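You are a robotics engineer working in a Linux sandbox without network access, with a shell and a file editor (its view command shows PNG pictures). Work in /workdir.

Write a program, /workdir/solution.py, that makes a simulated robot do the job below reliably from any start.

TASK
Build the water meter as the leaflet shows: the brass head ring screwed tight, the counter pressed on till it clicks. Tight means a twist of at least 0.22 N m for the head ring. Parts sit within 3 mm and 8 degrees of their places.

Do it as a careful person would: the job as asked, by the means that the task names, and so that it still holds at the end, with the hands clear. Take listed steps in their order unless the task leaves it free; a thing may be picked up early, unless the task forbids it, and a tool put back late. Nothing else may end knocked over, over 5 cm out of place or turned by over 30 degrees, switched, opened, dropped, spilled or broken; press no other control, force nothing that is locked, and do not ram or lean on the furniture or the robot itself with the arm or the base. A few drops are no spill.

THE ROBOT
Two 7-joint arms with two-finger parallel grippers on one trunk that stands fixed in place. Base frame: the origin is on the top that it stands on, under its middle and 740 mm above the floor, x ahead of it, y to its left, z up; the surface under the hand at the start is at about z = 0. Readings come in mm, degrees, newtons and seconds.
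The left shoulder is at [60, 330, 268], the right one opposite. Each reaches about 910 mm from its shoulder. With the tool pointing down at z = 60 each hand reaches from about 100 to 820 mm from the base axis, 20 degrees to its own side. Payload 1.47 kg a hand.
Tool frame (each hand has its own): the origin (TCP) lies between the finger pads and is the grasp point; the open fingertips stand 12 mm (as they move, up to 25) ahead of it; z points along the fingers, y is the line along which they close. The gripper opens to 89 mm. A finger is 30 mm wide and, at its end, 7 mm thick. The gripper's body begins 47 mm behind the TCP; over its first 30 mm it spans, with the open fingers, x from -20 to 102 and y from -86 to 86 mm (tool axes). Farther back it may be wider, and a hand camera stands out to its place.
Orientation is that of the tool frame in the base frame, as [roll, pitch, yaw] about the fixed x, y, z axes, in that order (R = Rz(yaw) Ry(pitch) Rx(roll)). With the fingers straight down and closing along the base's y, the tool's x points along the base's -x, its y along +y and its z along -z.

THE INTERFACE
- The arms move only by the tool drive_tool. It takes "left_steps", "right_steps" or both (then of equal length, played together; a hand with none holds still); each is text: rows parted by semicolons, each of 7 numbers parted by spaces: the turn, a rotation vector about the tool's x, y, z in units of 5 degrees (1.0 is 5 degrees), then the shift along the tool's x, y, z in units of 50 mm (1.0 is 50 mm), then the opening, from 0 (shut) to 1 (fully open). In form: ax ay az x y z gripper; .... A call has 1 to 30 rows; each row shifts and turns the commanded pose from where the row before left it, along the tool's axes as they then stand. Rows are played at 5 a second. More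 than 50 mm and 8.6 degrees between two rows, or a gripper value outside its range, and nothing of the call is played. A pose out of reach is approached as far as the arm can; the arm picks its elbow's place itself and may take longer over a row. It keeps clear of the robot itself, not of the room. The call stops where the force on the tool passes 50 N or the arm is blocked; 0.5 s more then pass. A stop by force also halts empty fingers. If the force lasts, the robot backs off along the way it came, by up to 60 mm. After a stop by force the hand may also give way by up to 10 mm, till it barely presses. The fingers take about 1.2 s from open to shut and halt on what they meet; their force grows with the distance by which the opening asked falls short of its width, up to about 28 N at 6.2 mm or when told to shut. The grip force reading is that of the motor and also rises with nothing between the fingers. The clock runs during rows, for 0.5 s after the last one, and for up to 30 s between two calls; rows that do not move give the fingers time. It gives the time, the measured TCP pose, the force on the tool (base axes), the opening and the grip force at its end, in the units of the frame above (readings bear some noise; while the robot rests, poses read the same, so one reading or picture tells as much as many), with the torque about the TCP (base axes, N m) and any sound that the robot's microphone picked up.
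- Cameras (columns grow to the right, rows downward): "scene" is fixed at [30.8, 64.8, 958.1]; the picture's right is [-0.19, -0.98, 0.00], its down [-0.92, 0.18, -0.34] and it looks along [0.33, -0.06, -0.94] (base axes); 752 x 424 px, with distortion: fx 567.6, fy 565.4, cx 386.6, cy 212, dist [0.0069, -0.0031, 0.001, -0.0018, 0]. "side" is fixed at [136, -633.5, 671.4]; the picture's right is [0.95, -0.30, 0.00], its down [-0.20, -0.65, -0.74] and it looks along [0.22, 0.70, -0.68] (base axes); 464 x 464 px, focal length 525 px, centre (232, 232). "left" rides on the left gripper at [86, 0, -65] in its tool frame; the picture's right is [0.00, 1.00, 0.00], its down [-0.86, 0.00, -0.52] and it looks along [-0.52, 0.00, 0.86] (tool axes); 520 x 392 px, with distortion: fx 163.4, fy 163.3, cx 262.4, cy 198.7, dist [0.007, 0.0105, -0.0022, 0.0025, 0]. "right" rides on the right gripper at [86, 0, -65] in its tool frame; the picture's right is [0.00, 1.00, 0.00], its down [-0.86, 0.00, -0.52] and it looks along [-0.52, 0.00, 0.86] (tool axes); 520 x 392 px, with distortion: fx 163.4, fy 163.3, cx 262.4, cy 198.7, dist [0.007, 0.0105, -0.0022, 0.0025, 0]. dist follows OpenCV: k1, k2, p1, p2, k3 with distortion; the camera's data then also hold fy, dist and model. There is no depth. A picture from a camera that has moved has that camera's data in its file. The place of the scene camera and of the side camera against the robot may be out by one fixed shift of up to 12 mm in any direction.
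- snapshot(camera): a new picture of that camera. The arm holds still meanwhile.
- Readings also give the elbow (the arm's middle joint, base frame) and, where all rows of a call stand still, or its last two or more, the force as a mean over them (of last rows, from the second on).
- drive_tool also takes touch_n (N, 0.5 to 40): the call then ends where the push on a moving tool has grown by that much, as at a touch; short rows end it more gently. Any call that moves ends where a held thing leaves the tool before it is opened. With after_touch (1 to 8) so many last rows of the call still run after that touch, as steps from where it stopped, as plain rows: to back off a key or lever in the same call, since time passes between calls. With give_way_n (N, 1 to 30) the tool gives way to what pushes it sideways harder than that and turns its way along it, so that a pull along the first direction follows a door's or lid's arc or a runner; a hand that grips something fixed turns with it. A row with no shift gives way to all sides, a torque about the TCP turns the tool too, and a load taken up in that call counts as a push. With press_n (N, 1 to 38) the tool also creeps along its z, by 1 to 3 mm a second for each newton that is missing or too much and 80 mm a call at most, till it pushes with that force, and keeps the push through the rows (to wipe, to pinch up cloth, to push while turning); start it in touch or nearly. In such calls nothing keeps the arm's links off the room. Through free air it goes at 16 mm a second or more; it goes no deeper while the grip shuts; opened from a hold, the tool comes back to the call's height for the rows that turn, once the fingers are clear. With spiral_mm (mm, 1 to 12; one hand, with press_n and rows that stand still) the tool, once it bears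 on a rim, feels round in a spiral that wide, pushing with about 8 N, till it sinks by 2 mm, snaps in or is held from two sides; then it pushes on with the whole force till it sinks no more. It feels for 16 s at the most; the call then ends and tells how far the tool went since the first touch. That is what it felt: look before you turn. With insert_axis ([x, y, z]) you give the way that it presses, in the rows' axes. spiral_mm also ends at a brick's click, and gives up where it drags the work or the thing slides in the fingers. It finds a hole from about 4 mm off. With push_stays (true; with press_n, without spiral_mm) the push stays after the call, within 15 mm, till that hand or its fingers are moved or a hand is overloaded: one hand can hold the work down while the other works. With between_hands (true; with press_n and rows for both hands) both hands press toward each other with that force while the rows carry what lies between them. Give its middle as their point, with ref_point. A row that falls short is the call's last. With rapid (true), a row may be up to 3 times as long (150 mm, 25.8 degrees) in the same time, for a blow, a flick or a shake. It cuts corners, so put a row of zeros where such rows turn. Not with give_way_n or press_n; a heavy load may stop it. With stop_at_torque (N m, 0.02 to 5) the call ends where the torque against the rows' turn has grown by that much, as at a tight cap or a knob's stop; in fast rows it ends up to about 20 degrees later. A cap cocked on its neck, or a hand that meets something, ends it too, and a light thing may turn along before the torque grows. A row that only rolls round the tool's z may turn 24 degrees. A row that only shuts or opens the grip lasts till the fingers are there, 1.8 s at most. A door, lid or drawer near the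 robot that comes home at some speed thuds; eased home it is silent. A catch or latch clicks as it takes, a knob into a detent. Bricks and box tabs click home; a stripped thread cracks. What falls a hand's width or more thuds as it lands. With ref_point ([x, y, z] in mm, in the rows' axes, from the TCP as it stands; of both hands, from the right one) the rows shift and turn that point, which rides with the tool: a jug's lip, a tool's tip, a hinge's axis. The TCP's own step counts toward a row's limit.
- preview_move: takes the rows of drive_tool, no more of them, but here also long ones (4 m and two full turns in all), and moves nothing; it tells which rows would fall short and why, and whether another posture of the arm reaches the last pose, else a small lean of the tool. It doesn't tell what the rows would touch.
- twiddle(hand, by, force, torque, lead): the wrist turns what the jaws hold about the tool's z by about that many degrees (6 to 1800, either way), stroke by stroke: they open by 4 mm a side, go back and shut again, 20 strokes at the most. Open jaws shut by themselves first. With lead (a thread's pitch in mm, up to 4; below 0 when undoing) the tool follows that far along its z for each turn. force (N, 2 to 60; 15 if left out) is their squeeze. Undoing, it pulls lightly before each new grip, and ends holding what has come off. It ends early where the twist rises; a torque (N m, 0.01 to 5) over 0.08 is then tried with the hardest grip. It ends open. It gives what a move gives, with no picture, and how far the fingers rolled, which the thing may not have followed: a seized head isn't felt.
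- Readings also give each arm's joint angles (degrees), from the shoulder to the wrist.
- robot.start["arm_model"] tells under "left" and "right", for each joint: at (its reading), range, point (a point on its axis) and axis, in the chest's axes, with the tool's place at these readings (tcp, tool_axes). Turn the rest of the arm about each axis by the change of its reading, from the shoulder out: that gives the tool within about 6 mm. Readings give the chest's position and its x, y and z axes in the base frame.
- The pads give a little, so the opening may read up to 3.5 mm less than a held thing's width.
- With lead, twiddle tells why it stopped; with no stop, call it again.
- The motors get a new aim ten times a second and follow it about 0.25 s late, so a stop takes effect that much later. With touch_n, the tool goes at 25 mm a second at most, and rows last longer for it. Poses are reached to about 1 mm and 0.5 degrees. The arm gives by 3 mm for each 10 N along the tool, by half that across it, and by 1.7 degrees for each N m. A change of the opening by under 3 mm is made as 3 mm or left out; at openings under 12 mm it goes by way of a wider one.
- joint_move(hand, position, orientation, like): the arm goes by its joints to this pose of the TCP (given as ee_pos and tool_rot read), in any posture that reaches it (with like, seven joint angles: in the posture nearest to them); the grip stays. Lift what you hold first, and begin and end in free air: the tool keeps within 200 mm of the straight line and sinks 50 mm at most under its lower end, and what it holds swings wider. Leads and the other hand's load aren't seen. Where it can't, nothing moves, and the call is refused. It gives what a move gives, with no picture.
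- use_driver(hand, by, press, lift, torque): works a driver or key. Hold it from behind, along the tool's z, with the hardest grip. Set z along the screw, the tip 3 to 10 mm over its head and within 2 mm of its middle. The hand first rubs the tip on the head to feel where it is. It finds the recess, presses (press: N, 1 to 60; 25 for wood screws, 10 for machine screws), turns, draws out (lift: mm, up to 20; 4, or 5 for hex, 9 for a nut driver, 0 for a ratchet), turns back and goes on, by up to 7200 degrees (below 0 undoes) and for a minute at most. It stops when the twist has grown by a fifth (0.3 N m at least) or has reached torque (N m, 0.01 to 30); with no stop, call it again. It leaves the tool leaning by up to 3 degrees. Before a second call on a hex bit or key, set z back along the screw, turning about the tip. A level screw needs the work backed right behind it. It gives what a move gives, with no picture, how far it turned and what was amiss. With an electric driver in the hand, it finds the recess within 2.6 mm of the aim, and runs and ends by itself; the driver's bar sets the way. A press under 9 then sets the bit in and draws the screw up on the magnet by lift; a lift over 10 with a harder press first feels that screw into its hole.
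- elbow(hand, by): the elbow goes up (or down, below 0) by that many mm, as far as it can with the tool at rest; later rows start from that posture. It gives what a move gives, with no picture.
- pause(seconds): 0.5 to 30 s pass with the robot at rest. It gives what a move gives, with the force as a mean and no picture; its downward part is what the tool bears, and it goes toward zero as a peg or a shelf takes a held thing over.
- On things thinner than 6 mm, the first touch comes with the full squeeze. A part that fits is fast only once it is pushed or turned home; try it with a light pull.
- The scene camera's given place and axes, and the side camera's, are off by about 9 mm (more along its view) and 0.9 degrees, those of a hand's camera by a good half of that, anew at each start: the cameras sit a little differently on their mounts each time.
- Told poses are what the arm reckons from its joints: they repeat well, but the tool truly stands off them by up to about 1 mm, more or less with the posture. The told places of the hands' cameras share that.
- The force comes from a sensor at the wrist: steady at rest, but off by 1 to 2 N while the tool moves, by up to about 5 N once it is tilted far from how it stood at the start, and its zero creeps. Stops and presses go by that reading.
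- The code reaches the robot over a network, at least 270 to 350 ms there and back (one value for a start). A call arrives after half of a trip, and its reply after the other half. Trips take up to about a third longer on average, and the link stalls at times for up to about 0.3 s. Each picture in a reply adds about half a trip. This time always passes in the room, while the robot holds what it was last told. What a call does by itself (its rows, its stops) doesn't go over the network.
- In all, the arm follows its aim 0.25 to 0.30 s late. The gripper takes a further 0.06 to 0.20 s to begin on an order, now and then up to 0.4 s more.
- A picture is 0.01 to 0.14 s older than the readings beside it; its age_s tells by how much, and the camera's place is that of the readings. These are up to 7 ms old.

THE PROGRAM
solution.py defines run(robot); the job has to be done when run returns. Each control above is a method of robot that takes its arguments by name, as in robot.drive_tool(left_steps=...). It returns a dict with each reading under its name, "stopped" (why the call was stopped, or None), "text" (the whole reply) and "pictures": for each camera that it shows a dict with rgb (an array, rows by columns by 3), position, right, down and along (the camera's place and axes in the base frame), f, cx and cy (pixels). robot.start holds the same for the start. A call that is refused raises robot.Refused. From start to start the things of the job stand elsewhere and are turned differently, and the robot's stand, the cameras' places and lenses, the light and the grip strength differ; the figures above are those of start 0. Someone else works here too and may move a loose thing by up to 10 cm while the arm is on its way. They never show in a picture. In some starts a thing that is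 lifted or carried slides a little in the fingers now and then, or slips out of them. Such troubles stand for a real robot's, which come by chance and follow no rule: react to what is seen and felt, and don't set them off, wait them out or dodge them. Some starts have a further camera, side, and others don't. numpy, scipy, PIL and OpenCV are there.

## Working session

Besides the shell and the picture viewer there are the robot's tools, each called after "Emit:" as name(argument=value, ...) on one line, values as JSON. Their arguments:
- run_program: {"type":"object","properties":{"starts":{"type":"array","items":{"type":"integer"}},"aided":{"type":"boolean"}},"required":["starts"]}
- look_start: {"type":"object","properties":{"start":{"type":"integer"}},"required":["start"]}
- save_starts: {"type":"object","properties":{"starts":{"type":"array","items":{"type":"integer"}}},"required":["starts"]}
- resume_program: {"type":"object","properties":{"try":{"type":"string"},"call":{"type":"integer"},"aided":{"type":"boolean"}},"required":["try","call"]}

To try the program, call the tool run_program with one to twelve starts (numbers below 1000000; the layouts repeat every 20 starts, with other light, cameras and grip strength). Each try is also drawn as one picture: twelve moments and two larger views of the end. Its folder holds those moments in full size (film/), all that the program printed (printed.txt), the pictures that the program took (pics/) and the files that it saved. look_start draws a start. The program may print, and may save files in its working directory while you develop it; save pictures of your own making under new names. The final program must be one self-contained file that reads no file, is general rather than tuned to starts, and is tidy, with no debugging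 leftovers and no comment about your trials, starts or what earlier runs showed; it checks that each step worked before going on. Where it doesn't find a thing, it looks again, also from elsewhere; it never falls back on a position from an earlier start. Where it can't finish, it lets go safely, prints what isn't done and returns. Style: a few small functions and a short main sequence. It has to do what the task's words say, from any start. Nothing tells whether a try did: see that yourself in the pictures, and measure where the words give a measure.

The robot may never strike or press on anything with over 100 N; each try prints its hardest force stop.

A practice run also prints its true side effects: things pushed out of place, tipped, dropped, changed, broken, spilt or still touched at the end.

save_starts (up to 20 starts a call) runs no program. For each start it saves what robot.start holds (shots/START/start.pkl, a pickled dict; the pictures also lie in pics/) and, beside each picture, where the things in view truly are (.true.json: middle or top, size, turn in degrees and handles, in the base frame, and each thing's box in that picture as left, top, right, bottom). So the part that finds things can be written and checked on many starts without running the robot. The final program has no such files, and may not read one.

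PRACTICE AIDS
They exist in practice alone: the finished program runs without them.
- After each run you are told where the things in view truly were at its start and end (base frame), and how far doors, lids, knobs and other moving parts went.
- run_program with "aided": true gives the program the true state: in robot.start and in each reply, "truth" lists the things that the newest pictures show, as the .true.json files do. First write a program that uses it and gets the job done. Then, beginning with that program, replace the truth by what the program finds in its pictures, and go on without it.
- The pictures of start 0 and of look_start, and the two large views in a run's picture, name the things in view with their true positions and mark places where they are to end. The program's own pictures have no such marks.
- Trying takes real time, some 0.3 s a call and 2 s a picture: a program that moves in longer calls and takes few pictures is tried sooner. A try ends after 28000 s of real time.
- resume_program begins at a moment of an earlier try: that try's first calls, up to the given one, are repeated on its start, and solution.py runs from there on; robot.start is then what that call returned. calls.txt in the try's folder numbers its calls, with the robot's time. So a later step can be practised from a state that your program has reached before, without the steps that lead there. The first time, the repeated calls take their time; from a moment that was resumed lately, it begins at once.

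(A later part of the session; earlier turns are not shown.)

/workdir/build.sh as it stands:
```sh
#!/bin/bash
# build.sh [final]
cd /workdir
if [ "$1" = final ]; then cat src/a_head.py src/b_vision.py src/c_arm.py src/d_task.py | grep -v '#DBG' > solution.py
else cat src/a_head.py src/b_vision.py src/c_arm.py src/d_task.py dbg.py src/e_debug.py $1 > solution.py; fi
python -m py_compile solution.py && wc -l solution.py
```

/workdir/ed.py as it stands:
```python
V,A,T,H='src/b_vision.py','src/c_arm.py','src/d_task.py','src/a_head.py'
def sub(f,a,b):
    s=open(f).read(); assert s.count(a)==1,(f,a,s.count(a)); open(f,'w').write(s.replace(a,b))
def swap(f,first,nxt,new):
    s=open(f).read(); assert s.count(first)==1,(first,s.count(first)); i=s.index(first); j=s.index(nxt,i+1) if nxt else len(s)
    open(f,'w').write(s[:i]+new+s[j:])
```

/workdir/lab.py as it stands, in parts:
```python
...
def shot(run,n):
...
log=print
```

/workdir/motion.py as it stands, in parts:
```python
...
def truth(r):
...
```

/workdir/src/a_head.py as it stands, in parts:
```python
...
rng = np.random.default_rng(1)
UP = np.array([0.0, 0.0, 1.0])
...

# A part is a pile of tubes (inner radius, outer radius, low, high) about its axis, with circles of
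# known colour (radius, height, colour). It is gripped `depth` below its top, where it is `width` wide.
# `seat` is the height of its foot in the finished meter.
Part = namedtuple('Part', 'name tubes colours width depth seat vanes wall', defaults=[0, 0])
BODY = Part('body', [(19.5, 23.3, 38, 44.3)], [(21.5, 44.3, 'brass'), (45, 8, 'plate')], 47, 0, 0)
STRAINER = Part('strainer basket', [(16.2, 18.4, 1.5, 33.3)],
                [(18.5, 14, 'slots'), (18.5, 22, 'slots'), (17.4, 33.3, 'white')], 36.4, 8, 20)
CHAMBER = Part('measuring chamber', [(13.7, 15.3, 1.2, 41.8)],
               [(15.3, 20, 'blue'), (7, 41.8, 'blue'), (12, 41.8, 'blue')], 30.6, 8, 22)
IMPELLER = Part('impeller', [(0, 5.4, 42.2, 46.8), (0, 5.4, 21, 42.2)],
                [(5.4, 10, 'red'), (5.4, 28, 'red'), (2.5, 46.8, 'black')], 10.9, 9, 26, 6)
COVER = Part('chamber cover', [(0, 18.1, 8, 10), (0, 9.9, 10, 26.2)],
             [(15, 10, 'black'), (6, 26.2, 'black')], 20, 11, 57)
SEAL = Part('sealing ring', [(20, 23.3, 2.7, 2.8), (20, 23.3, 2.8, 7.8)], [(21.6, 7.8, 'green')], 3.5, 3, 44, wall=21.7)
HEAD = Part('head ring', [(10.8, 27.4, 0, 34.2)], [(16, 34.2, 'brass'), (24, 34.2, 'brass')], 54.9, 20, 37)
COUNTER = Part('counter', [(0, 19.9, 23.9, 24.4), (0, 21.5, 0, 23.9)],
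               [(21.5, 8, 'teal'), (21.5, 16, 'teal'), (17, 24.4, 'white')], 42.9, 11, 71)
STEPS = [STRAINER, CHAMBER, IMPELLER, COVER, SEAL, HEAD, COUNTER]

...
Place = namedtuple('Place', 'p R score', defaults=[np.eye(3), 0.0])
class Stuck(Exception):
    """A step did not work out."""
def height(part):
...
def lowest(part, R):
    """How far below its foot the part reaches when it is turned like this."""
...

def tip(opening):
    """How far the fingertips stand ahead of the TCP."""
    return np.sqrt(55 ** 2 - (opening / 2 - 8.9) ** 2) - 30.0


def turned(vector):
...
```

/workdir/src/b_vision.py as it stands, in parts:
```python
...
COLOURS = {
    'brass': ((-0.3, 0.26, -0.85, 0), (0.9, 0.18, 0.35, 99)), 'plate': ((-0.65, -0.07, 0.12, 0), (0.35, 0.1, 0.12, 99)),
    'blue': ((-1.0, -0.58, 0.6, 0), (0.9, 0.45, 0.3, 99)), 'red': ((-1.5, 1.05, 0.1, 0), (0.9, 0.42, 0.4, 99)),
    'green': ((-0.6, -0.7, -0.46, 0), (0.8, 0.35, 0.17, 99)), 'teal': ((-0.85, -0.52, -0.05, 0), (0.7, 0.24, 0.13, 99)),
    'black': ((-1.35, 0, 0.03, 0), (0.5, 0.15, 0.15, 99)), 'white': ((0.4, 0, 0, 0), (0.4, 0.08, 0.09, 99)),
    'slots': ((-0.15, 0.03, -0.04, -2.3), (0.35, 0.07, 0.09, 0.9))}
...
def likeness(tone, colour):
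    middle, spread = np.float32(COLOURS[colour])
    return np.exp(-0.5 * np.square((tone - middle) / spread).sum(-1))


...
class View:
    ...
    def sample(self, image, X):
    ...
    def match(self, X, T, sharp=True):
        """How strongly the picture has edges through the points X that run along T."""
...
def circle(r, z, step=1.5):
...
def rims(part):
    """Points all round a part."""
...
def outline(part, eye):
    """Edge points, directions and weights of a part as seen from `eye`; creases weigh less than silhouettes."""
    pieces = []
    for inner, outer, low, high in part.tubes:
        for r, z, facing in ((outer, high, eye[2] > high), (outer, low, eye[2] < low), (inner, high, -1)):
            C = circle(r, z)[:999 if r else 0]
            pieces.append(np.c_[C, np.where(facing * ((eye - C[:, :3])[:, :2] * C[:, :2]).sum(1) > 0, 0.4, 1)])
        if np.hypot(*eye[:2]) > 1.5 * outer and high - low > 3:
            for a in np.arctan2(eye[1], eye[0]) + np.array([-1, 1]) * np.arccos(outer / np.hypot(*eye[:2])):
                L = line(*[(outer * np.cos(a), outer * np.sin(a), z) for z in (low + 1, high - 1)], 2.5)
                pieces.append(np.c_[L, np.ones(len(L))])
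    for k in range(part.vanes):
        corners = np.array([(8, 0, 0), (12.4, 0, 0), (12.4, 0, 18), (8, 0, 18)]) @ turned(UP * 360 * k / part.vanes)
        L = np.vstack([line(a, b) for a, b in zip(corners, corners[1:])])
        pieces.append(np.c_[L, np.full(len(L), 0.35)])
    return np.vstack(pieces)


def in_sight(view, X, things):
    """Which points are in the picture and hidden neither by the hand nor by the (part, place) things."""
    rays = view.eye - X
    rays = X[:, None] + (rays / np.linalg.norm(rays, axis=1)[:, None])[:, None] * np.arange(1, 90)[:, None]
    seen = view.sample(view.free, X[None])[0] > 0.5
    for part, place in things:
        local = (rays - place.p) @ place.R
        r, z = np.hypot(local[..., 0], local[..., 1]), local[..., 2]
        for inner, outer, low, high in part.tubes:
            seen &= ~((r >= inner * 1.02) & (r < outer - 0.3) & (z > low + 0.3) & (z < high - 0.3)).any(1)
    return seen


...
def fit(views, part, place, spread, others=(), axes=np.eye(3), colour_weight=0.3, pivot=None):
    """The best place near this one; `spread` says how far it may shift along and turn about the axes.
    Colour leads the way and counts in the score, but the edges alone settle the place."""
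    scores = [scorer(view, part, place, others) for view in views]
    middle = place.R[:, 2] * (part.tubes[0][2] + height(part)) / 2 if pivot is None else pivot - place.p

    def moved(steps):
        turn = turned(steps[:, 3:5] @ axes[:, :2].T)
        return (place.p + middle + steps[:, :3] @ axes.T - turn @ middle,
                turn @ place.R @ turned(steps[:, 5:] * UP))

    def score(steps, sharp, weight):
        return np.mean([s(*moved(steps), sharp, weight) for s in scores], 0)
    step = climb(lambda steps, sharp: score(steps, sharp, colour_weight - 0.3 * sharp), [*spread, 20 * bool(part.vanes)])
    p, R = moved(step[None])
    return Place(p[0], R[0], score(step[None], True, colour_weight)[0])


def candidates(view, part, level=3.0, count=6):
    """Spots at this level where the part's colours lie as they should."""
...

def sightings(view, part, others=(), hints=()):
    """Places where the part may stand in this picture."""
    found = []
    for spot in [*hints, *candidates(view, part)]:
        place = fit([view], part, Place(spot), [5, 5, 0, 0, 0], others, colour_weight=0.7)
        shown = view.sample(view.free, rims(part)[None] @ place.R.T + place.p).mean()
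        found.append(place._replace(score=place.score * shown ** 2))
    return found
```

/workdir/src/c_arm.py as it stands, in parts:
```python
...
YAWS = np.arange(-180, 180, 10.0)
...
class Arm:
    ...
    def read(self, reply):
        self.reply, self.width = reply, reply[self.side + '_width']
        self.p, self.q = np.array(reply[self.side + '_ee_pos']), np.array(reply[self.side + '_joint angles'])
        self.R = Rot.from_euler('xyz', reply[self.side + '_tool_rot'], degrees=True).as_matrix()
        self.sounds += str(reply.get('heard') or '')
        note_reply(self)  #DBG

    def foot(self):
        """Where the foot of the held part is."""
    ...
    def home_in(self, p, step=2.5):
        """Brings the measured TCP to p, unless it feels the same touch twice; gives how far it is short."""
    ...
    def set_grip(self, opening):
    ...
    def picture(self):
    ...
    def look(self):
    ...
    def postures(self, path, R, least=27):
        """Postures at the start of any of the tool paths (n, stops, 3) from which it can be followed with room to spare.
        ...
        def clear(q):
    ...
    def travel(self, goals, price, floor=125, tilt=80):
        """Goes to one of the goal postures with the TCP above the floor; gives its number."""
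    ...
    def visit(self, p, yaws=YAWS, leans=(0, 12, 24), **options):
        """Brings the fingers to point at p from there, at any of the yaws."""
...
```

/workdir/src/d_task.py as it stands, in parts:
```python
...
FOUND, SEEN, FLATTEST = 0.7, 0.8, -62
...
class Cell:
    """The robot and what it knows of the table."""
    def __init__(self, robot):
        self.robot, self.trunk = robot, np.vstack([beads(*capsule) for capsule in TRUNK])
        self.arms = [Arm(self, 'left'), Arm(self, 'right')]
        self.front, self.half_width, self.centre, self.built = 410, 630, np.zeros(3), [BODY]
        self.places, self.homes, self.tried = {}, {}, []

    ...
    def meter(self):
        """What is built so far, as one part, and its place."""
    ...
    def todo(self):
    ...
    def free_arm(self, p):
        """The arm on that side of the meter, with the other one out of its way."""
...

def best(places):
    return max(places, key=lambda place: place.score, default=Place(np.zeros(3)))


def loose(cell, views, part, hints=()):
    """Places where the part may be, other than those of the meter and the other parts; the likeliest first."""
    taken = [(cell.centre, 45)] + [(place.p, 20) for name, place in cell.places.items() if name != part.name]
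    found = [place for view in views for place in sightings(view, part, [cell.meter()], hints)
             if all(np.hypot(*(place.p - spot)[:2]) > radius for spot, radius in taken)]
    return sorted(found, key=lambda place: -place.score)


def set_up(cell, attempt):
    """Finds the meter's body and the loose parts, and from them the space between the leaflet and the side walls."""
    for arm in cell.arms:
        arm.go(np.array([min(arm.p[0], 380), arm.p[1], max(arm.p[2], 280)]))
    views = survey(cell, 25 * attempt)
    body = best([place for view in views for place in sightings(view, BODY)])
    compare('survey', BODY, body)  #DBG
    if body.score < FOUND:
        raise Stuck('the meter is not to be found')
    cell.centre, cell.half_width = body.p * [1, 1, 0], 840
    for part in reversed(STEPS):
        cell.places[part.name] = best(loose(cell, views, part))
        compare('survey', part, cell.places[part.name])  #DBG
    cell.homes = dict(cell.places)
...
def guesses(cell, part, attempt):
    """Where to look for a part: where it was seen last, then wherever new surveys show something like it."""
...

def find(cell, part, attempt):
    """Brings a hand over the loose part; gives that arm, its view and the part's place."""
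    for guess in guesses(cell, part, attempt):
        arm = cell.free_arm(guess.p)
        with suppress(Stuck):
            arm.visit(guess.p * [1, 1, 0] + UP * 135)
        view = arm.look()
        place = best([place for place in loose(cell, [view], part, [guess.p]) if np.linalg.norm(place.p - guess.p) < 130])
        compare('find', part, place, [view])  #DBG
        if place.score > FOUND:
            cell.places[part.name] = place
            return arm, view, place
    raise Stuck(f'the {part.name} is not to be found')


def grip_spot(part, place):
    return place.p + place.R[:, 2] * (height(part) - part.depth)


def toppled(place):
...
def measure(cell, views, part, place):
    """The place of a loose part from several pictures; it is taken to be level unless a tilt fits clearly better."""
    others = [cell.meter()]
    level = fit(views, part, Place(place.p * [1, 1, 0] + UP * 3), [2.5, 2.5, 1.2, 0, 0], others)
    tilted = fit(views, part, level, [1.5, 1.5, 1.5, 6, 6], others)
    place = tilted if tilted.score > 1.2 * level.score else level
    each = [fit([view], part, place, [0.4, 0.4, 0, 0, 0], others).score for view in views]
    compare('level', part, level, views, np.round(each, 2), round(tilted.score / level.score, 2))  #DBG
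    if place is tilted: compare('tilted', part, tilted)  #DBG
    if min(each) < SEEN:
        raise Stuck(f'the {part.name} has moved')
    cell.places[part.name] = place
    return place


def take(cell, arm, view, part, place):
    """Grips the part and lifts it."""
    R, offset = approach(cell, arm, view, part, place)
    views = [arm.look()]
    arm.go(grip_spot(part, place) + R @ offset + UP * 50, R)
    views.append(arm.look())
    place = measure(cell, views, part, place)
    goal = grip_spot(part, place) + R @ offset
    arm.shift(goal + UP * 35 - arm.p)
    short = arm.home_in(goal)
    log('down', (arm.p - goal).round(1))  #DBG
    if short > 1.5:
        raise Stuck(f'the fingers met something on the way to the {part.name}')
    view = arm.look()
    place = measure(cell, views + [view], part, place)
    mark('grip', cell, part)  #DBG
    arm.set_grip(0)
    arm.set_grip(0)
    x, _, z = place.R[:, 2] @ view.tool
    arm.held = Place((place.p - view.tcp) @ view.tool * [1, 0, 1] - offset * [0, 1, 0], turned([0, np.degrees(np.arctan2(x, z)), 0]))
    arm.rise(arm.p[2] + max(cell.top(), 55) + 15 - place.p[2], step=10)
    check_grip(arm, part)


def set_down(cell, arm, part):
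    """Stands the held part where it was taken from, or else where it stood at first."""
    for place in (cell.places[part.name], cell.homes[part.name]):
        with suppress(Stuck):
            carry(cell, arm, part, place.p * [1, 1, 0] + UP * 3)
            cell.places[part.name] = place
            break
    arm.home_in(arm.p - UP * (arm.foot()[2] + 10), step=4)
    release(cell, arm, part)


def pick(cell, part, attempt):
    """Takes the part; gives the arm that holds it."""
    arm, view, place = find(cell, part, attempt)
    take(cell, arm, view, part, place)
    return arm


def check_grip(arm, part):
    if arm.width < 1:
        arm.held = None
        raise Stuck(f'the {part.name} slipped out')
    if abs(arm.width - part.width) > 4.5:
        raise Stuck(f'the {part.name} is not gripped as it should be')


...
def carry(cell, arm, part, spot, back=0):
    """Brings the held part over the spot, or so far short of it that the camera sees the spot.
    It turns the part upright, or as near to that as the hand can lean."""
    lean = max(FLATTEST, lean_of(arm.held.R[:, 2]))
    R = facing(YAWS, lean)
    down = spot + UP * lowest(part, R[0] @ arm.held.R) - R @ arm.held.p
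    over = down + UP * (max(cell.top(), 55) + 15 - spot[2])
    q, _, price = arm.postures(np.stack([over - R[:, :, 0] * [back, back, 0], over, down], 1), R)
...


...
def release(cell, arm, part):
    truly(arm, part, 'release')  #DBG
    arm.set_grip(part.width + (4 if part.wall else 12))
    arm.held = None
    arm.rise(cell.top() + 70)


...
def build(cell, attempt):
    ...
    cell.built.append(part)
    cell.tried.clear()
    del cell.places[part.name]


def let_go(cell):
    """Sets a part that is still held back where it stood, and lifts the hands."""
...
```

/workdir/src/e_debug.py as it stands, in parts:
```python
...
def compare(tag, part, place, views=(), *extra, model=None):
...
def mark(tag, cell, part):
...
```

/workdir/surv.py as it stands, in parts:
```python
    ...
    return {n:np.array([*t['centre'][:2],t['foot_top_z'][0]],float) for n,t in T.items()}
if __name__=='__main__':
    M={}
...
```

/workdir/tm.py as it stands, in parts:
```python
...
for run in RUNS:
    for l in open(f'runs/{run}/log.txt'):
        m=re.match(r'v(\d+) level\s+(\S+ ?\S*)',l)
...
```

View /workdir/tmp/a.png

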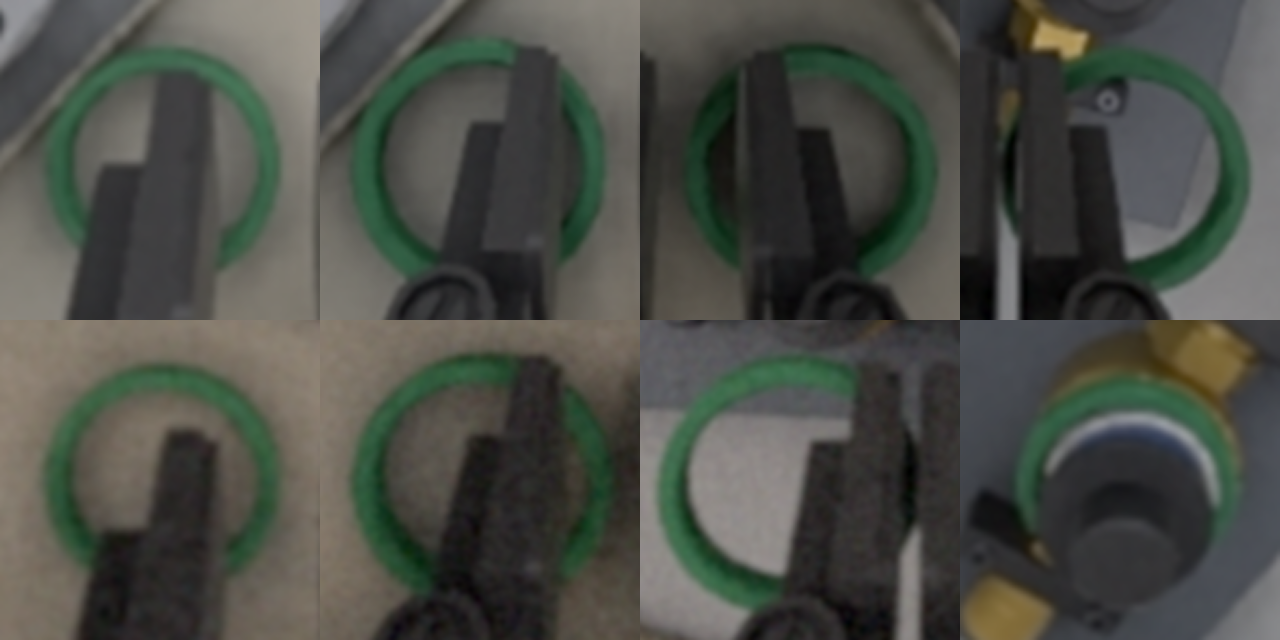

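```bash
cd /workdir; cat > e1.py <<'E'
from ed import *
swap(H,"# A part is a pile","STEPS = [",'''# A part is a pile of tubes (inner radius, outer radius, low, high) about its axis, with circles of
# known colour (radius, height, colour). It is gripped `depth` below its top, where it is `width` wide.
# `seat` is the height of its foot in the finished meter, `hollow` the radius of the opening in its foot.
Part = namedtuple('Part', 'name tubes colours width depth seat hollow vanes wall', defaults=[0, 0, 0])
BODY = Part('body', [(19.5, 23.3, 38, 44.3)], [(21.5, 44.3, 'brass'), (45, 8, 'plate')], 47, 0, 0)
STRAINER = Part('strainer basket', [(16.2, 18.4, 1.5, 33.3)],
                [(18.5, 14, 'slots'), (18.5, 22, 'slots'), (17.4, 33.3, 'white')], 36.4, 8, 20)
CHAMBER = Part('measuring chamber', [(13.7, 15.3, 1.2, 41.8)],
               [(15.3, 20, 'blue'), (7, 41.8, 'blue'), (12, 41.8, 'blue')], 30.6, 8, 22)
IMPELLER = Part('impeller', [(0, 5.4, 42.2, 46.8), (0, 5.4, 21, 42.2)],
                [(5.4, 10, 'red'), (5.4, 28, 'red'), (2.5, 46.8, 'black')], 10.9, 9, 26, vanes=6)
COVER = Part('chamber cover', [(0, 18.1, 8, 10), (0, 9.9, 10, 26.2)],
             [(15, 10, 'black'), (6, 26.2, 'black')], 20, 11, 57, 6.5)
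SEAL = Part('sealing ring', [(20, 23.3, 2.7, 2.8), (20, 23.3, 2.8, 7.8)], [(21.6, 7.8, 'green')], 3.5, 3, 44, wall=21.7)
HEAD = Part('head ring', [(10.8, 27.4, 0, 34.2)], [(16, 34.2, 'brass'), (24, 34.2, 'brass')], 54.9, 20, 37, 24.3)
COUNTER = Part('counter', [(0, 19.9, 23.9, 24.4), (0, 21.5, 0, 23.9)],
               [(21.5, 8, 'teal'), (21.5, 16, 'teal'), (17, 24.4, 'white')], 42.9, 11, 71, 10.5)
''')
sub(V,"""        for r, z, facing in ((outer, high, eye[2] > high), (outer, low, eye[2] < low), (inner, high, -1)):
            C = circle(r, z)[:999 if r else 0]
""","""        openings = [(inner * (eye[2] > high), high, -1), (part.hollow * (eye[2] < low == 0), low, -1)]
        for r, z, facing in ((outer, high, eye[2] > high), (outer, low, eye[2] < low), *openings):
            C = circle(r, z)[:999 if r else 0]
""")
sub(V,"""            seen &= ~((r >= inner * 1.02) & (r < outer - 0.3) & (z > low + 0.3) & (z < high - 0.3)).any(1)
""","""            bore = 1.02 * inner * ((view.eye - place.p) @ place.R[:, 2] > high)
            seen &= ~((r >= bore) & (r < outer - 0.3) & (z > low + 0.3) & (z < high - 0.3)).any(1)
""")
E
python e1.py; cat > ug.py <<'E'
exec(open('lab.py').read())
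import re
def fallen(part):
    tubes = part.tubes + [(0, 13.3, 0, 8)] * (part is COVER)
    radius = 12.4 if part.vanes else max(tube[1] for tube in tubes)
    sides = [(outer, (low + high) / 2, part.colours[0][2]) for _, outer, low, high in tubes[-1:]]
    return part._replace(tubes=tubes, colours=part.colours + sides, width=2 * radius, depth=height(part) - 19)
def resting(part, middle, tilt, yaw=0):
    R = Rot.from_euler('yz', [tilt, yaw], degrees=True).as_matrix()
    return Place((middle - R[:, 2] * height(part) / 2) * [1, 1, 0] + UP * (3 + lowest(part, R)), R)
def edges_n(view,part,place):
    E=outline(part,(view.eye-place.p)@place.R); X=E[:,:3]@place.R.T+place.p; s=in_sight(view,X,[(part,place)])
    return E[s,6].sum()
def ring(view,part,place):
    eye=(view.eye-place.p)@place.R
    r,z=(part.tubes[0][0],height(part)) if eye[2]>height(part) else (part.hollow,0) if eye[2]<0 else (0,0)
    if not r: return np.nan
    C=circle(r,z); return view.match((C[:,:3]@place.R.T+place.p)[None],(C[:,3:]@place.R.T)[None]).mean()
def scenes(run):
    out=[]
    for l in open(glob.glob(f'runs/{run}/log.txt')[0]):
        m=re.match(r'SCENE (\d+) (.*) (lying|inverted) (-?\d+)',l)
        if m: out.append((int(m[1]),m[2],m[3],int(m[4])))
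        m=re.match(r'v(\d+) find +(.{9})',l)
        if m: out.append((int(m[1]),[p.name for p in STEPS if p.name.startswith(m[2].strip())][0],'up',0))
    return out
if __name__=='__main__':
  for run in sys.argv[1:]:
    for n,name,kind,yaw in scenes(run):
        part=fallen([p for p in STEPS if p.name==name][0]); v=shot(run,n); t=v.truth.get(name)
        if not t: continue
        spot=np.array(t['centre'])+rng.normal(0,3,3); lie={'impeller':95,'chamber cover':112}.get(name,90); res=[]; t0=time.time()
        for tilt,y in [(0,0),(180,0)]+[(lie,y) for y in range(0,360,30)]:
            s=resting(part,spot,tilt,y); ax=Rot.from_euler('yz',[90,y],degrees=True).as_matrix()
            pl=fit([v],part,s,[1.5,5,5,8,4],axes=ax,colour_weight=.7) if tilt==lie else fit([v],part,s,[5,5,1.5,3,3],colour_weight=.7)
            a=pl.R[:,2]; res.append((pl.score,edges_n(v,part,pl),tilt,(np.degrees(np.arctan2(a[1],a[0]))-yaw+180)%360-180,np.linalg.norm((pl.p+a*height(part)/2-t['centre'])[:2]),ring(v,part,pl)))
        f=lambda r:f"{r[0]:.2f}/{r[0]*np.sqrt(r[1]/100):.2f} r{r[5]:.1f}"
        L=res[2:]; good=max([r for r in L if abs(r[3])<90],key=lambda r:r[0]*r[1]**.5); bad=max([r for r in L if abs(r[3])>=90],key=lambda r:r[0]*r[1]**.5)
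        print(f"{n:3d} {name[:9]:9s} {kind[:3]:3s} U {f(res[0])} | I {f(res[1])} | L {f(good)} y{good[3]:.0f} e{good[4]:.0f} | L' {f(bad)}  {time.time()-t0:.1f}s".replace('rnan','    '))
E
python ug.py 068_start0
```

```text
  1 strainer  up  U 1.65/2.09 r2.8 | I 1.62/1.75      | L 0.95/1.22 r1.5 y12 e1 | L' 0.99/1.27 r1.7  0.6s
  5 strainer  lyi U 0.76/0.97 r0.4 | I 0.79/0.86      | L 1.89/2.05      y-0 e0 | L' 1.77/2.26 r1.6  0.6s
  6 strainer  lyi U 0.97/1.24 r0.6 | I 1.00/1.09      | L 1.72/1.87      y0 e2 | L' 1.98/2.54 r3.5  0.6s
  7 strainer  lyi U 0.74/0.94 r0.6 | I 0.70/0.76      | L 1.28/1.51      y-3 e3 | L' 1.15/1.25       0.6s
  8 strainer  lyi U 1.04/1.18 r0.7 | I 1.21/1.14      | L 1.95/2.12      y0 e2 | L' 2.40/3.08 r4.7  0.6s
 12 strainer  inv U 1.97/2.50 r0.1 | I 2.49/2.69      | L 1.05/1.14      y-28 e6 | L' 0.93/1.18 r0.4  0.6s
 13 strainer  inv U 1.80/2.29 r0.2 | I 2.23/2.42      | L 1.06/1.15      y83 e7 | L' 0.86/1.11 r1.8  0.6s
 14 strainer  inv U 1.72/2.19 r1.2 | I 1.95/2.12      | L 0.68/0.88 r1.1 y-33 e6 | L' 0.69/0.88 r1.1  0.6s
 15 strainer  inv U 2.25/2.87 r1.6 | I 2.41/2.62      | L 0.85/1.09 r0.7 y-76 e3 | L' 0.98/1.25 r2.1  0.6s
 16 measuring up  U 1.13/1.37 r3.0 | I 1.29/1.35      | L 0.71/0.87 r0.4 y-13 e3 | L' 0.93/1.05       0.5s
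 20 measuring lyi U 1.27/1.55 r0.9 | I 1.41/1.47      | L 2.05/2.15      y1 e0 | L' 2.02/2.47 r1.2  0.5s
 21 measuring lyi U 0.72/0.87 r0.1 | I 0.99/1.04      | L 1.95/2.04      y1 e1 | L' 1.87/2.28 r1.6  0.5s
 22 measuring lyi U 0.70/0.85 r0.3 | I 0.61/0.64      | L 1.91/2.01      y-1 e1 | L' 1.54/1.88 r1.0  0.5s
 23 measuring lyi U 0.99/1.02 r0.8 | I 0.96/0.99      | L 1.71/1.79      y0 e1 | L' 1.70/1.71       0.5s
 27 measuring inv U 1.00/1.21 r1.0 | I 0.81/0.84      | L 1.03/1.08      y23 e9 | L' 1.02/1.07       0.5s
 28 measuring inv U 0.97/1.17 r0.4 | I 0.88/0.92      | L 1.25/1.32      y41 e6 | L' 0.95/1.08       0.5s
 29 measuring inv U 1.84/2.24 r0.8 | I 1.91/2.00      | L 1.43/1.62      y28 e4 | L' 1.32/1.62 r0.2  0.5s
 30 measuring inv U 1.15/1.37 r0.6 | I 1.21/1.25      | L 0.61/0.69      y89 e5 | L' 0.67/0.82 r0.4  0.5s
 31 impeller  up  U 1.18/1.26      | I 0.97/1.08      | L 0.43/0.47      y-31 e3 | L' 0.75/0.84       0.7s
 35 impeller  lyi U 0.60/0.65      | I 0.90/1.00      | L 1.23/1.37      y6 e3 | L' 0.51/0.62       0.7s
 36 impeller  lyi U 0.64/0.70      | I 0.83/0.93      | L 1.20/1.32      y-0 e7 | L' 0.65/0.72       0.7s
 37 impeller  lyi U 0.66/0.72      | I 0.83/0.92      | L 0.95/1.04      y4 e7 | L' 0.69/0.76       0.7s
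 38 impeller  lyi U 0.39/0.42      | I 0.61/0.68      | L 1.18/1.31      y1 e6 | L' 0.80/0.90       0.7s
 39 chamber c up  U 3.00/3.86      | I 2.50/3.59 r0.6 | L 2.05/2.87 r0.1 y60 e1 | L' 1.69/2.36 r-0.1  0.7s
 43 chamber c lyi U 1.52/1.99      | I 1.09/1.58 r0.0 | L 1.64/2.32 r0.4 y3 e1 | L' 1.09/1.55 r0.1  0.7s
 44 chamber c lyi U 1.28/1.67      | I 0.97/1.38 r0.1 | L 1.58/2.21 r0.1 y15 e2 | L' 0.85/1.46       0.7s
 45 chamber c lyi U 0.86/1.11      | I 0.83/1.18 r-0.2 | L 1.10/1.47      y5 e5 | L' 1.06/1.49 r0.6  0.7s
 46 chamber c lyi U 1.37/1.81      | I 0.97/1.44 r0.1 | L 1.17/1.67 r0.9 y8 e1 | L' 1.01/1.75       0.7s
 47 head ring up  U 2.50/3.46 r3.8 | I 1.89/2.80 r0.9 | L 1.20/1.67 r1.0 y15 e3 | L' 1.02/1.55 r0.4  0.8s
 51 head ring lyi U 1.04/1.43 r0.5 | I 0.78/1.18 r0.6 | L 2.42/3.69 r2.7 y0 e5 | L' 1.23/1.72 r0.0  0.8s
 52 head ring lyi U 0.86/1.19 r-0.2 | I 0.76/1.14 r0.6 | L 2.23/3.40 r1.5 y0 e2 | L' 1.98/2.77 r1.2  0.8s
 53 head ring lyi U 1.13/1.56 r0.2 | I 1.09/1.65 r0.3 | L 2.37/3.61 r2.9 y0 e3 | L' 1.64/2.29 r1.8  0.8s
 54 head ring lyi U 0.67/0.84 r0.1 | I 0.00/0.00 r0.2 | L 1.81/2.14      y-0 e1 | L' 1.82/2.19       0.5s
 58 head ring inv U 1.08/1.50 r-0.2 | I 1.52/2.26 r1.6 | L 0.80/1.22 r0.7 y-83 e3 | L' 0.81/1.14 r0.8  0.8s
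 59 head ring inv U 1.15/1.58 r-0.1 | I 1.67/2.47 r1.7 | L 0.81/1.23 r0.5 y62 e5 | L' 0.88/1.23 r1.6  0.8s
 60 head ring inv U 0.98/1.36 r0.1 | I 1.63/2.45 r2.0 | L 1.00/1.52 r0.8 y-70 e10 | L' 0.76/1.07 r-0.2  0.8s
 61 head ring inv U 2.28/3.13 r0.6 | I 0.00/0.00 r1.0 | L 1.06/1.62 r0.3 y-36 e12 | L' 0.93/1.30 r0.5  0.5s
 62 counter   up  U 2.17/3.57      | I 1.49/1.86 r-0.1 | L 0.53/0.88      y-43 e2 | L' 0.63/1.04       0.9s
 66 counter   lyi U 0.49/0.81      | I 0.85/1.06 r0.5 | L 1.71/2.33 r1.4 y-0 e3 | L' 0.87/1.43       0.9s
 67 counter   lyi U 0.60/0.99      | I 1.05/1.31 r0.3 | L 1.88/2.49 r1.3 y0 e3 | L' 0.98/1.61       0.9s
 68 counter   lyi U 0.58/0.95      | I 0.92/1.15 r0.5 | L 2.33/3.17 r1.6 y-0 e3 | L' 1.26/2.08       0.9s
 69 counter   lyi U 1.16/1.91      | I 2.15/2.75 r0.3 | L 1.93/2.52 r1.7 y0 e7 | L' 0.98/1.61       0.9s
 73 counter   inv U 0.85/1.40      | I 1.60/2.00 r0.9 | L 0.95/1.24 r0.5 y-6 e1 | L' 0.67/0.94 r0.5  0.9s
 74 counter   inv U 0.92/1.51      | I 2.22/2.77 r3.5 | L 1.00/1.29 r0.4 y38 e2 | L' 0.74/0.97 r0.1  0.9s
 75 counter   inv U 0.53/0.88      | I 1.22/1.53 r1.0 | L 1.05/1.33 r0.5 y-65 e2 | L' 0.71/1.22       0.9s
 76 counter   inv U 0.68/1.12      | I 1.06/1.33 r2.6 | L 1.16/1.45 r-0.2 y-8 e0 | L' 0.75/1.24       0.9s
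```

```bash
cd /workdir; cat > e1.py <<'E'
from ed import *
sub(H,"""# `seat` is the height of its foot in the finished meter, `hollow` the radius of the opening in its foot.
Part = namedtuple('Part', 'name tubes colours width depth seat hollow vanes wall', defaults=[0, 0, 0])""",
"""# `seat` is the height of its foot in the finished meter, `hollow` the radius of the opening in its foot,
# and `lies` the tilt at which it lies if it may have toppled.
Part = namedtuple('Part', 'name tubes colours width depth seat hollow vanes wall lies', defaults=[0, 0, 0, 0])""")
sub(H,'''def tip(opening):''','''def middle(part, place):
    return place.p + place.R[:, 2] * height(part) / 2


def fallen(part):
    """A part that may have toppled: it is known from all sides, and gripped round its widest."""
    if part.wall:
        return part
    tubes = part.tubes + [(0, 13.3, 0, 8)] * (part is COVER)
    _, outer, low, high = tubes[-1]
    return part._replace(tubes=tubes, colours=[*part.colours, (outer, (low + high) / 2, part.colours[0][2])],
                         width=24 if part.vanes else 2 * max(tube[1] for tube in tubes), depth=height(part) - 19,
                         lies={IMPELLER.name: 98, COVER.name: 112}.get(part.name, 90))


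def tip(opening):''')
sub(V,'''    middle, spread = np.float32(COLOURS[colour])
    return np.exp(-0.5 * np.square((tone - middle) / spread).sum(-1))''','''    mean, spread = np.float32(COLOURS[colour])
    return np.exp(-0.5 * np.square((tone - mean) / spread).sum(-1))''')
sub(V,"""    middle = place.R[:, 2] * (part.tubes[0][2] + height(part)) / 2 if pivot is None else pivot - place.p
""","""    hub = place.R[:, 2] * (part.tubes[0][2] + height(part)) / 2 if pivot is None else pivot - place.p
""")
sub(V,"(place.p + middle + steps[:, :3] @ axes.T - turn @ middle,","(place.p + hub + steps[:, :3] @ axes.T - turn @ hub,")
swap(V,'def sightings(',None,'''def best(places):
    return max(places, key=lambda place: place.score, default=Place(np.zeros(3)))


def resting(views, part, spot, others):
    """The best fit of a part that rests at the spot: upright or, if it may have toppled, in any way."""
    if not part.lies:
        return fit(views, part, Place(spot * [1, 1, 0] + UP * 3), [5, 5, 0, 0, 0], others, colour_weight=0.7)
    found = []
    for R in Rot.from_euler('yz', [(0, 0), (180, 0), *product([part.lies], range(0, 360, 30))], degrees=True).as_matrix():
        start = Place((spot - R[:, 2] * height(part) / 2) * [1, 1, 0] + UP * (3 + lowest(part, R)), R)
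        found.append(fit(views, part, start, [*(4.5 - 3 * np.abs(R[2])), 6, 6], others, R, colour_weight=0.7))
    return best(found)


def sightings(view, part, others=(), hints=()):
    """Places where the part may be in this picture."""
    blob = part._replace(colours=[(6, 14, part.colours[0][2])]) if part.lies else part
    found = []
    for spot in [*hints, *candidates(view, blob)]:
        place = resting([view], part, spot, others)
        shown = view.sample(view.free, rims(part)[None] @ place.R.T + place.p).mean()
        found.append(place._replace(score=place.score * shown ** 2))
    return found
''')
sub(T,'''def best(places):
    return max(places, key=lambda place: place.score, default=Place(np.zeros(3)))


''','')
swap(T,'def find(cell','def grip_spot','''def examine(cell, arm, view, part, place):
    """Looks at a part that may have toppled from three sides, to see how it rests."""
    spot, views, yaws = middle(part, place) * [1, 1, 0], [view], YAWS
    for _ in range(3):
        with suppress(Stuck):
            arm.visit(spot + UP * 115, yaws, (30, 15), floor=105)
            views.append(arm.look())
            yaws = yaws[facing(yaws)[:, :, 1] @ arm.R[:, 1] < 0.25]
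    place = resting(views, part, spot, [cell.meter()])
    compare('rests', part, place, views, len(views), place.R[:, 2])  #DBG
    return place


def find(cell, part, attempt):
    """Brings a hand over the loose part; gives that arm, its view and the part's place."""
    for guess in guesses(cell, part, attempt):
        spot = middle(part, guess) * [1, 1, 0]
        arm = cell.free_arm(spot)
        with suppress(Stuck):
            arm.visit(spot + UP * 135)
        view = arm.look()
        place = best([place for place in loose(cell, [view], part, [spot]) if np.linalg.norm(place.p - spot) < 130])
        compare('find', part, place, [view])  #DBG
        if part.lies and place.score > FOUND:
            place = examine(cell, arm, view, part, place)
        if place.score > FOUND:
            cell.places[part.name] = place
            return arm, view, place
    raise Stuck(f'the {part.name} is not to be found')


''')
sub(T,'''    level = fit(views, part, Place(place.p * [1, 1, 0] + UP * 3), [2.5, 2.5, 1.2, 0, 0], others)
    tilted = fit(views, part, level, [1.5, 1.5, 1.5, 6, 6], others)
    place = tilted if tilted.score > 1.2 * level.score else level
''','''    start = place if toppled(place) else Place(place.p * [1, 1, 0] + UP * 3)
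    level = fit(views, part, start, [2.5, 2.5, 1.2, 0, 0], others)
    tilted = fit(views, part, level, [1.5, 1.5, 1.5, 6, 6], others, level.R)
    place = tilted if tilted.score > 1.2 * level.score else level
''')
sub(T,"    if short > 1.5:\n","    if short > (5 if toppled(place) else 1.5):\n")
swap(T,'def pick(','def check_grip','''def pick(cell, part, attempt):
    """Takes the part, after standing it up in quarter turns if it has toppled; gives the arm that holds it."""
    shape = fallen(part) if cell.dropped or attempt > 1 else part
    for turns in range(4):
        arm, view, place = find(cell, shape, 0 if turns else attempt)
        if not toppled(place):
            take(cell, arm, view, part, place)
            return arm
        take(cell, arm, view, shape, place)
        set_down(cell, arm, shape)
    raise Stuck(f'the {part.name} does not stand up')


''')
sub(T,"carry(cell, arm, part, place.p * [1, 1, 0] + UP * 3)","carry(cell, arm, part, middle(part, place) * [1, 1, 0] + UP * 3)")
sub(T,"    down = spot + UP * lowest(part, R[0] @ arm.held.R) - R @ arm.held.p\n",
"    down = spot - R @ middle(part, arm.held) + UP * (lowest(part, R[0] @ arm.held.R) + (R[0] @ arm.held.R)[2, 2] * height(part) / 2)\n")
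sub(T,"arm.set_grip(part.width + (4 if part.wall else 12))","arm.set_grip(max(part.width, arm.width) + (4 if part.wall else 12))")
sub(T,"self.places, self.homes, self.tried = {}, {}, []","self.places, self.homes, self.tried, self.dropped = {}, {}, [], False")
sub(T,"""        arm.held = None
        raise Stuck(f'the {part.name} slipped out')""","""        arm.held, arm.cell.dropped = None, True
        raise Stuck(f'the {part.name} slipped out')""")
sub(T,"    cell.tried.clear()\n","    cell.tried, cell.dropped = [], False\n")
sub(A,"""        self.sounds += str(reply.get('heard') or '')
""","""        self.sounds += str(reply.get('heard') or '')
        if self.held and 'left the tool' in str(reply['stopped']):
            self.cell.places[self.cell.todo()[0].name] = Place(self.foot() * [1, 1, 0], score=1)
""")
E
python e1.py; cat > x5.py <<'E'
# scene maker: tips each part over, inverts it, and lets the program right it again
real_grips = grips
def tip_over(cell, arm, part, lean_to=-62):
    R = facing(YAWS, lean_to); spot = cell.places[part.name].p * [1, 1, 0] + UP * 3
    mid = arm.held.p + arm.held.R[:, 2] * height(part) / 2
    down = spot + UP * lowest(part, R[0] @ arm.held.R) - R @ arm.held.p * [0, 0, 1] - R @ mid * [1, 1, 0]
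    q, _, price = arm.postures(np.stack([down + UP * 67, down], 1), R)
    arm.travel(q, price, floor=down[0, 2] + 59, tilt=100)
    arm.home_in(arm.p - UP * 90, step=4)
    a = arm.R @ arm.held.R[:, 2]
    release(cell, arm, part)
    return np.degrees(np.arctan2(a[1], a[0]))
def run(robot):
    global grips
    cell = Cell(robot); set_up(cell, 0)
    for part in STEPS:
        if part is SEAL: continue
        cell.todo = lambda: [part]; cell.dropped = False
        try:
            grips = lambda part, place: [(lean, -UP * (tip(part.width) + abs(lean) / 8)) for lean in (25, 18)]
            for k in range(3):
                with suppress(Stuck):
                    arm, view, place = find(cell, part, 0); cell.tried.clear()
                    take(cell, arm, view, part, place); break
                let_go(cell)
            grips = real_grips
            yaw = tip_over(cell, arm, part); log('SCENE', part.name, 'lying', round(yaw))
            arm, view, pl = find(cell, fallen(part), 0)
            if part not in (IMPELLER, COVER) or part is COVER and cell.centre[1] > -18:
                if pl.R[:2, 2] @ [np.cos(np.radians(yaw)), np.sin(np.radians(yaw))] > 0:
                    pl = Place(pl.p + pl.R[:, 2] * height(part), pl.R @ turned([0, 180, 0]), 1)
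                global measure
                real_measure, measure = measure, lambda cell, views, part, place: place
                try:
                    cell.tried.clear(); take(cell, arm, view, fallen(part), pl); set_down(cell, arm, fallen(part))
                finally: measure = real_measure
                log('SCENE', part.name, 'inverted', 0)
            cell.dropped = True; cell.tried.clear(); mark('toppled', cell, part)
            for turns in range(3):
                arm, view, place = find(cell, fallen(part), 0)
                if not toppled(place): break
                take(cell, arm, view, fallen(part), place); held = arm.held; set_down(cell, arm, fallen(part))
                log('SCENE', part.name, 'turned', arm.R @ held.R[:, 2])
        except Stuck as e:
            log('STUCK', e); let_go(cell)
E
./build.sh x5.py
```

```text
1248 solution.py
```

Emit:
run_program(starts=[2,9], aided=true)

```text
start 2: the program ran to its end; ended at 1739 s after 1035 calls; force stops 0; side effects: none; picture: runs/069_start2/film.png
truly, at the start (base frame, mm): water meter body middle [267.0, -64.0, 22.0], turned 94.0 degrees; strainer basket middle [271.0, 210.0, 22.0], turned 70.0 degrees; measuring chamber middle [317.0, 77.0, 26.0], turned -71.0 degrees; impeller middle [91.0, 98.0, 24.0], turned 140.0 degrees; chamber cover middle [409.0, 134.0, 18.0], turned -121.0 degrees; sealing ring middle [271.0, -258.0, 9.0], turned -96.0 degrees; head ring middle [382.0, -360.0, 22.0], turned -116.0 degrees; counter middle [343.0, -245.0, 17.0], turned -22.0 degrees; water meter leaflet middle [578.0, 21.0, 133.0], turned -85.0 degrees; meter insert tray middle [320.0, 170.0, 6.0], turned -90.0 degrees; meter head tray middle [313.0,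 -318.0, 6.0], turned -96.0 degrees
truly, at the end (base frame, mm): water meter body middle [267.0, -64.0, 22.0], turned 94.0 degrees; strainer basket middle [271.0, 212.0, 22.0], turned 12.0 degrees; measuring chamber middle [334.0, 171.0, 26.0], turned -45.0 degrees; impeller middle [94.0, 102.0, 11.0], turned -112.0 degrees; chamber cover middle [400.0, 123.0, 18.0], turned -115.0 degrees; sealing ring middle [273.0, -259.0, 9.0], turned -96.0 degrees; head ring middle [378.0, -357.0, 22.0], turned -21.0 degrees; counter middle [341.0, -243.0, 17.0], turned -2.0 degrees; meter head tray middle [315.0, -319.0, 6.0], turned -96.0 degrees; water meter leaflet middle [578.0, 21.0, 133.0], turned -85.0 degrees; meter insert tray middle [320.0, 170.0, 6.0], turned -90.0 degrees

start 9: the program ran to its end; ended at 1710 s after 1005 calls; force stops 0; side effects: none; picture: runs/069_start9/film.png
truly, at the start (base frame, mm): water meter body middle [262.0, -160.0, 22.0], turned -179.0 degrees; strainer basket middle [81.0, 108.0, 17.0], turned 79.0 degrees; measuring chamber middle [220.0, 69.0, 26.0], turned 15.0 degrees; impeller middle [173.0, 37.0, 29.0], turned 81.0 degrees; chamber cover middle [284.0, 15.0, 18.0], turned -132.0 degrees; sealing ring middle [56.0, -421.0, 4.0], turned 45.0 degrees; head ring middle [297.0, -463.0, 22.0], turned 103.0 degrees; counter middle [246.0, -379.0, 17.0], turned -112.0 degrees; water meter leaflet middle [515.0, -164.0, 133.0], turned -89.0 degrees; meter insert tray middle [210.0, 39.0, 6.0], turned -90.0 degrees
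truly, at the end (base frame, mm): water meter body middle [262.0, -160.0, 22.0], turned -179.0 degrees; strainer basket middle [82.0, 113.0, 18.0], turned -62.0 degrees; measuring chamber middle [222.0, 70.0, 21.0], turned 131.0 degrees; impeller middle [171.0, 25.0, 29.0], turned -39.0 degrees; chamber cover middle [178.0, -18.0, 18.0], turned -9.0 degrees; sealing ring middle [56.0, -421.0, 4.0], turned 45.0 degrees; head ring middle [306.0, -476.0, 22.0], turned 113.0 degrees; counter middle [299.0, -315.0, 18.0], turned 118.0 degrees; meter head tray middle [241.0, -450.0, 6.0], turned -95.0 degrees; water meter leaflet middle [515.0, -164.0, 133.0], turned -89.0 degrees; meter insert tray middle [210.0, 38.0, 6.0], turned -90.0 degrees
```

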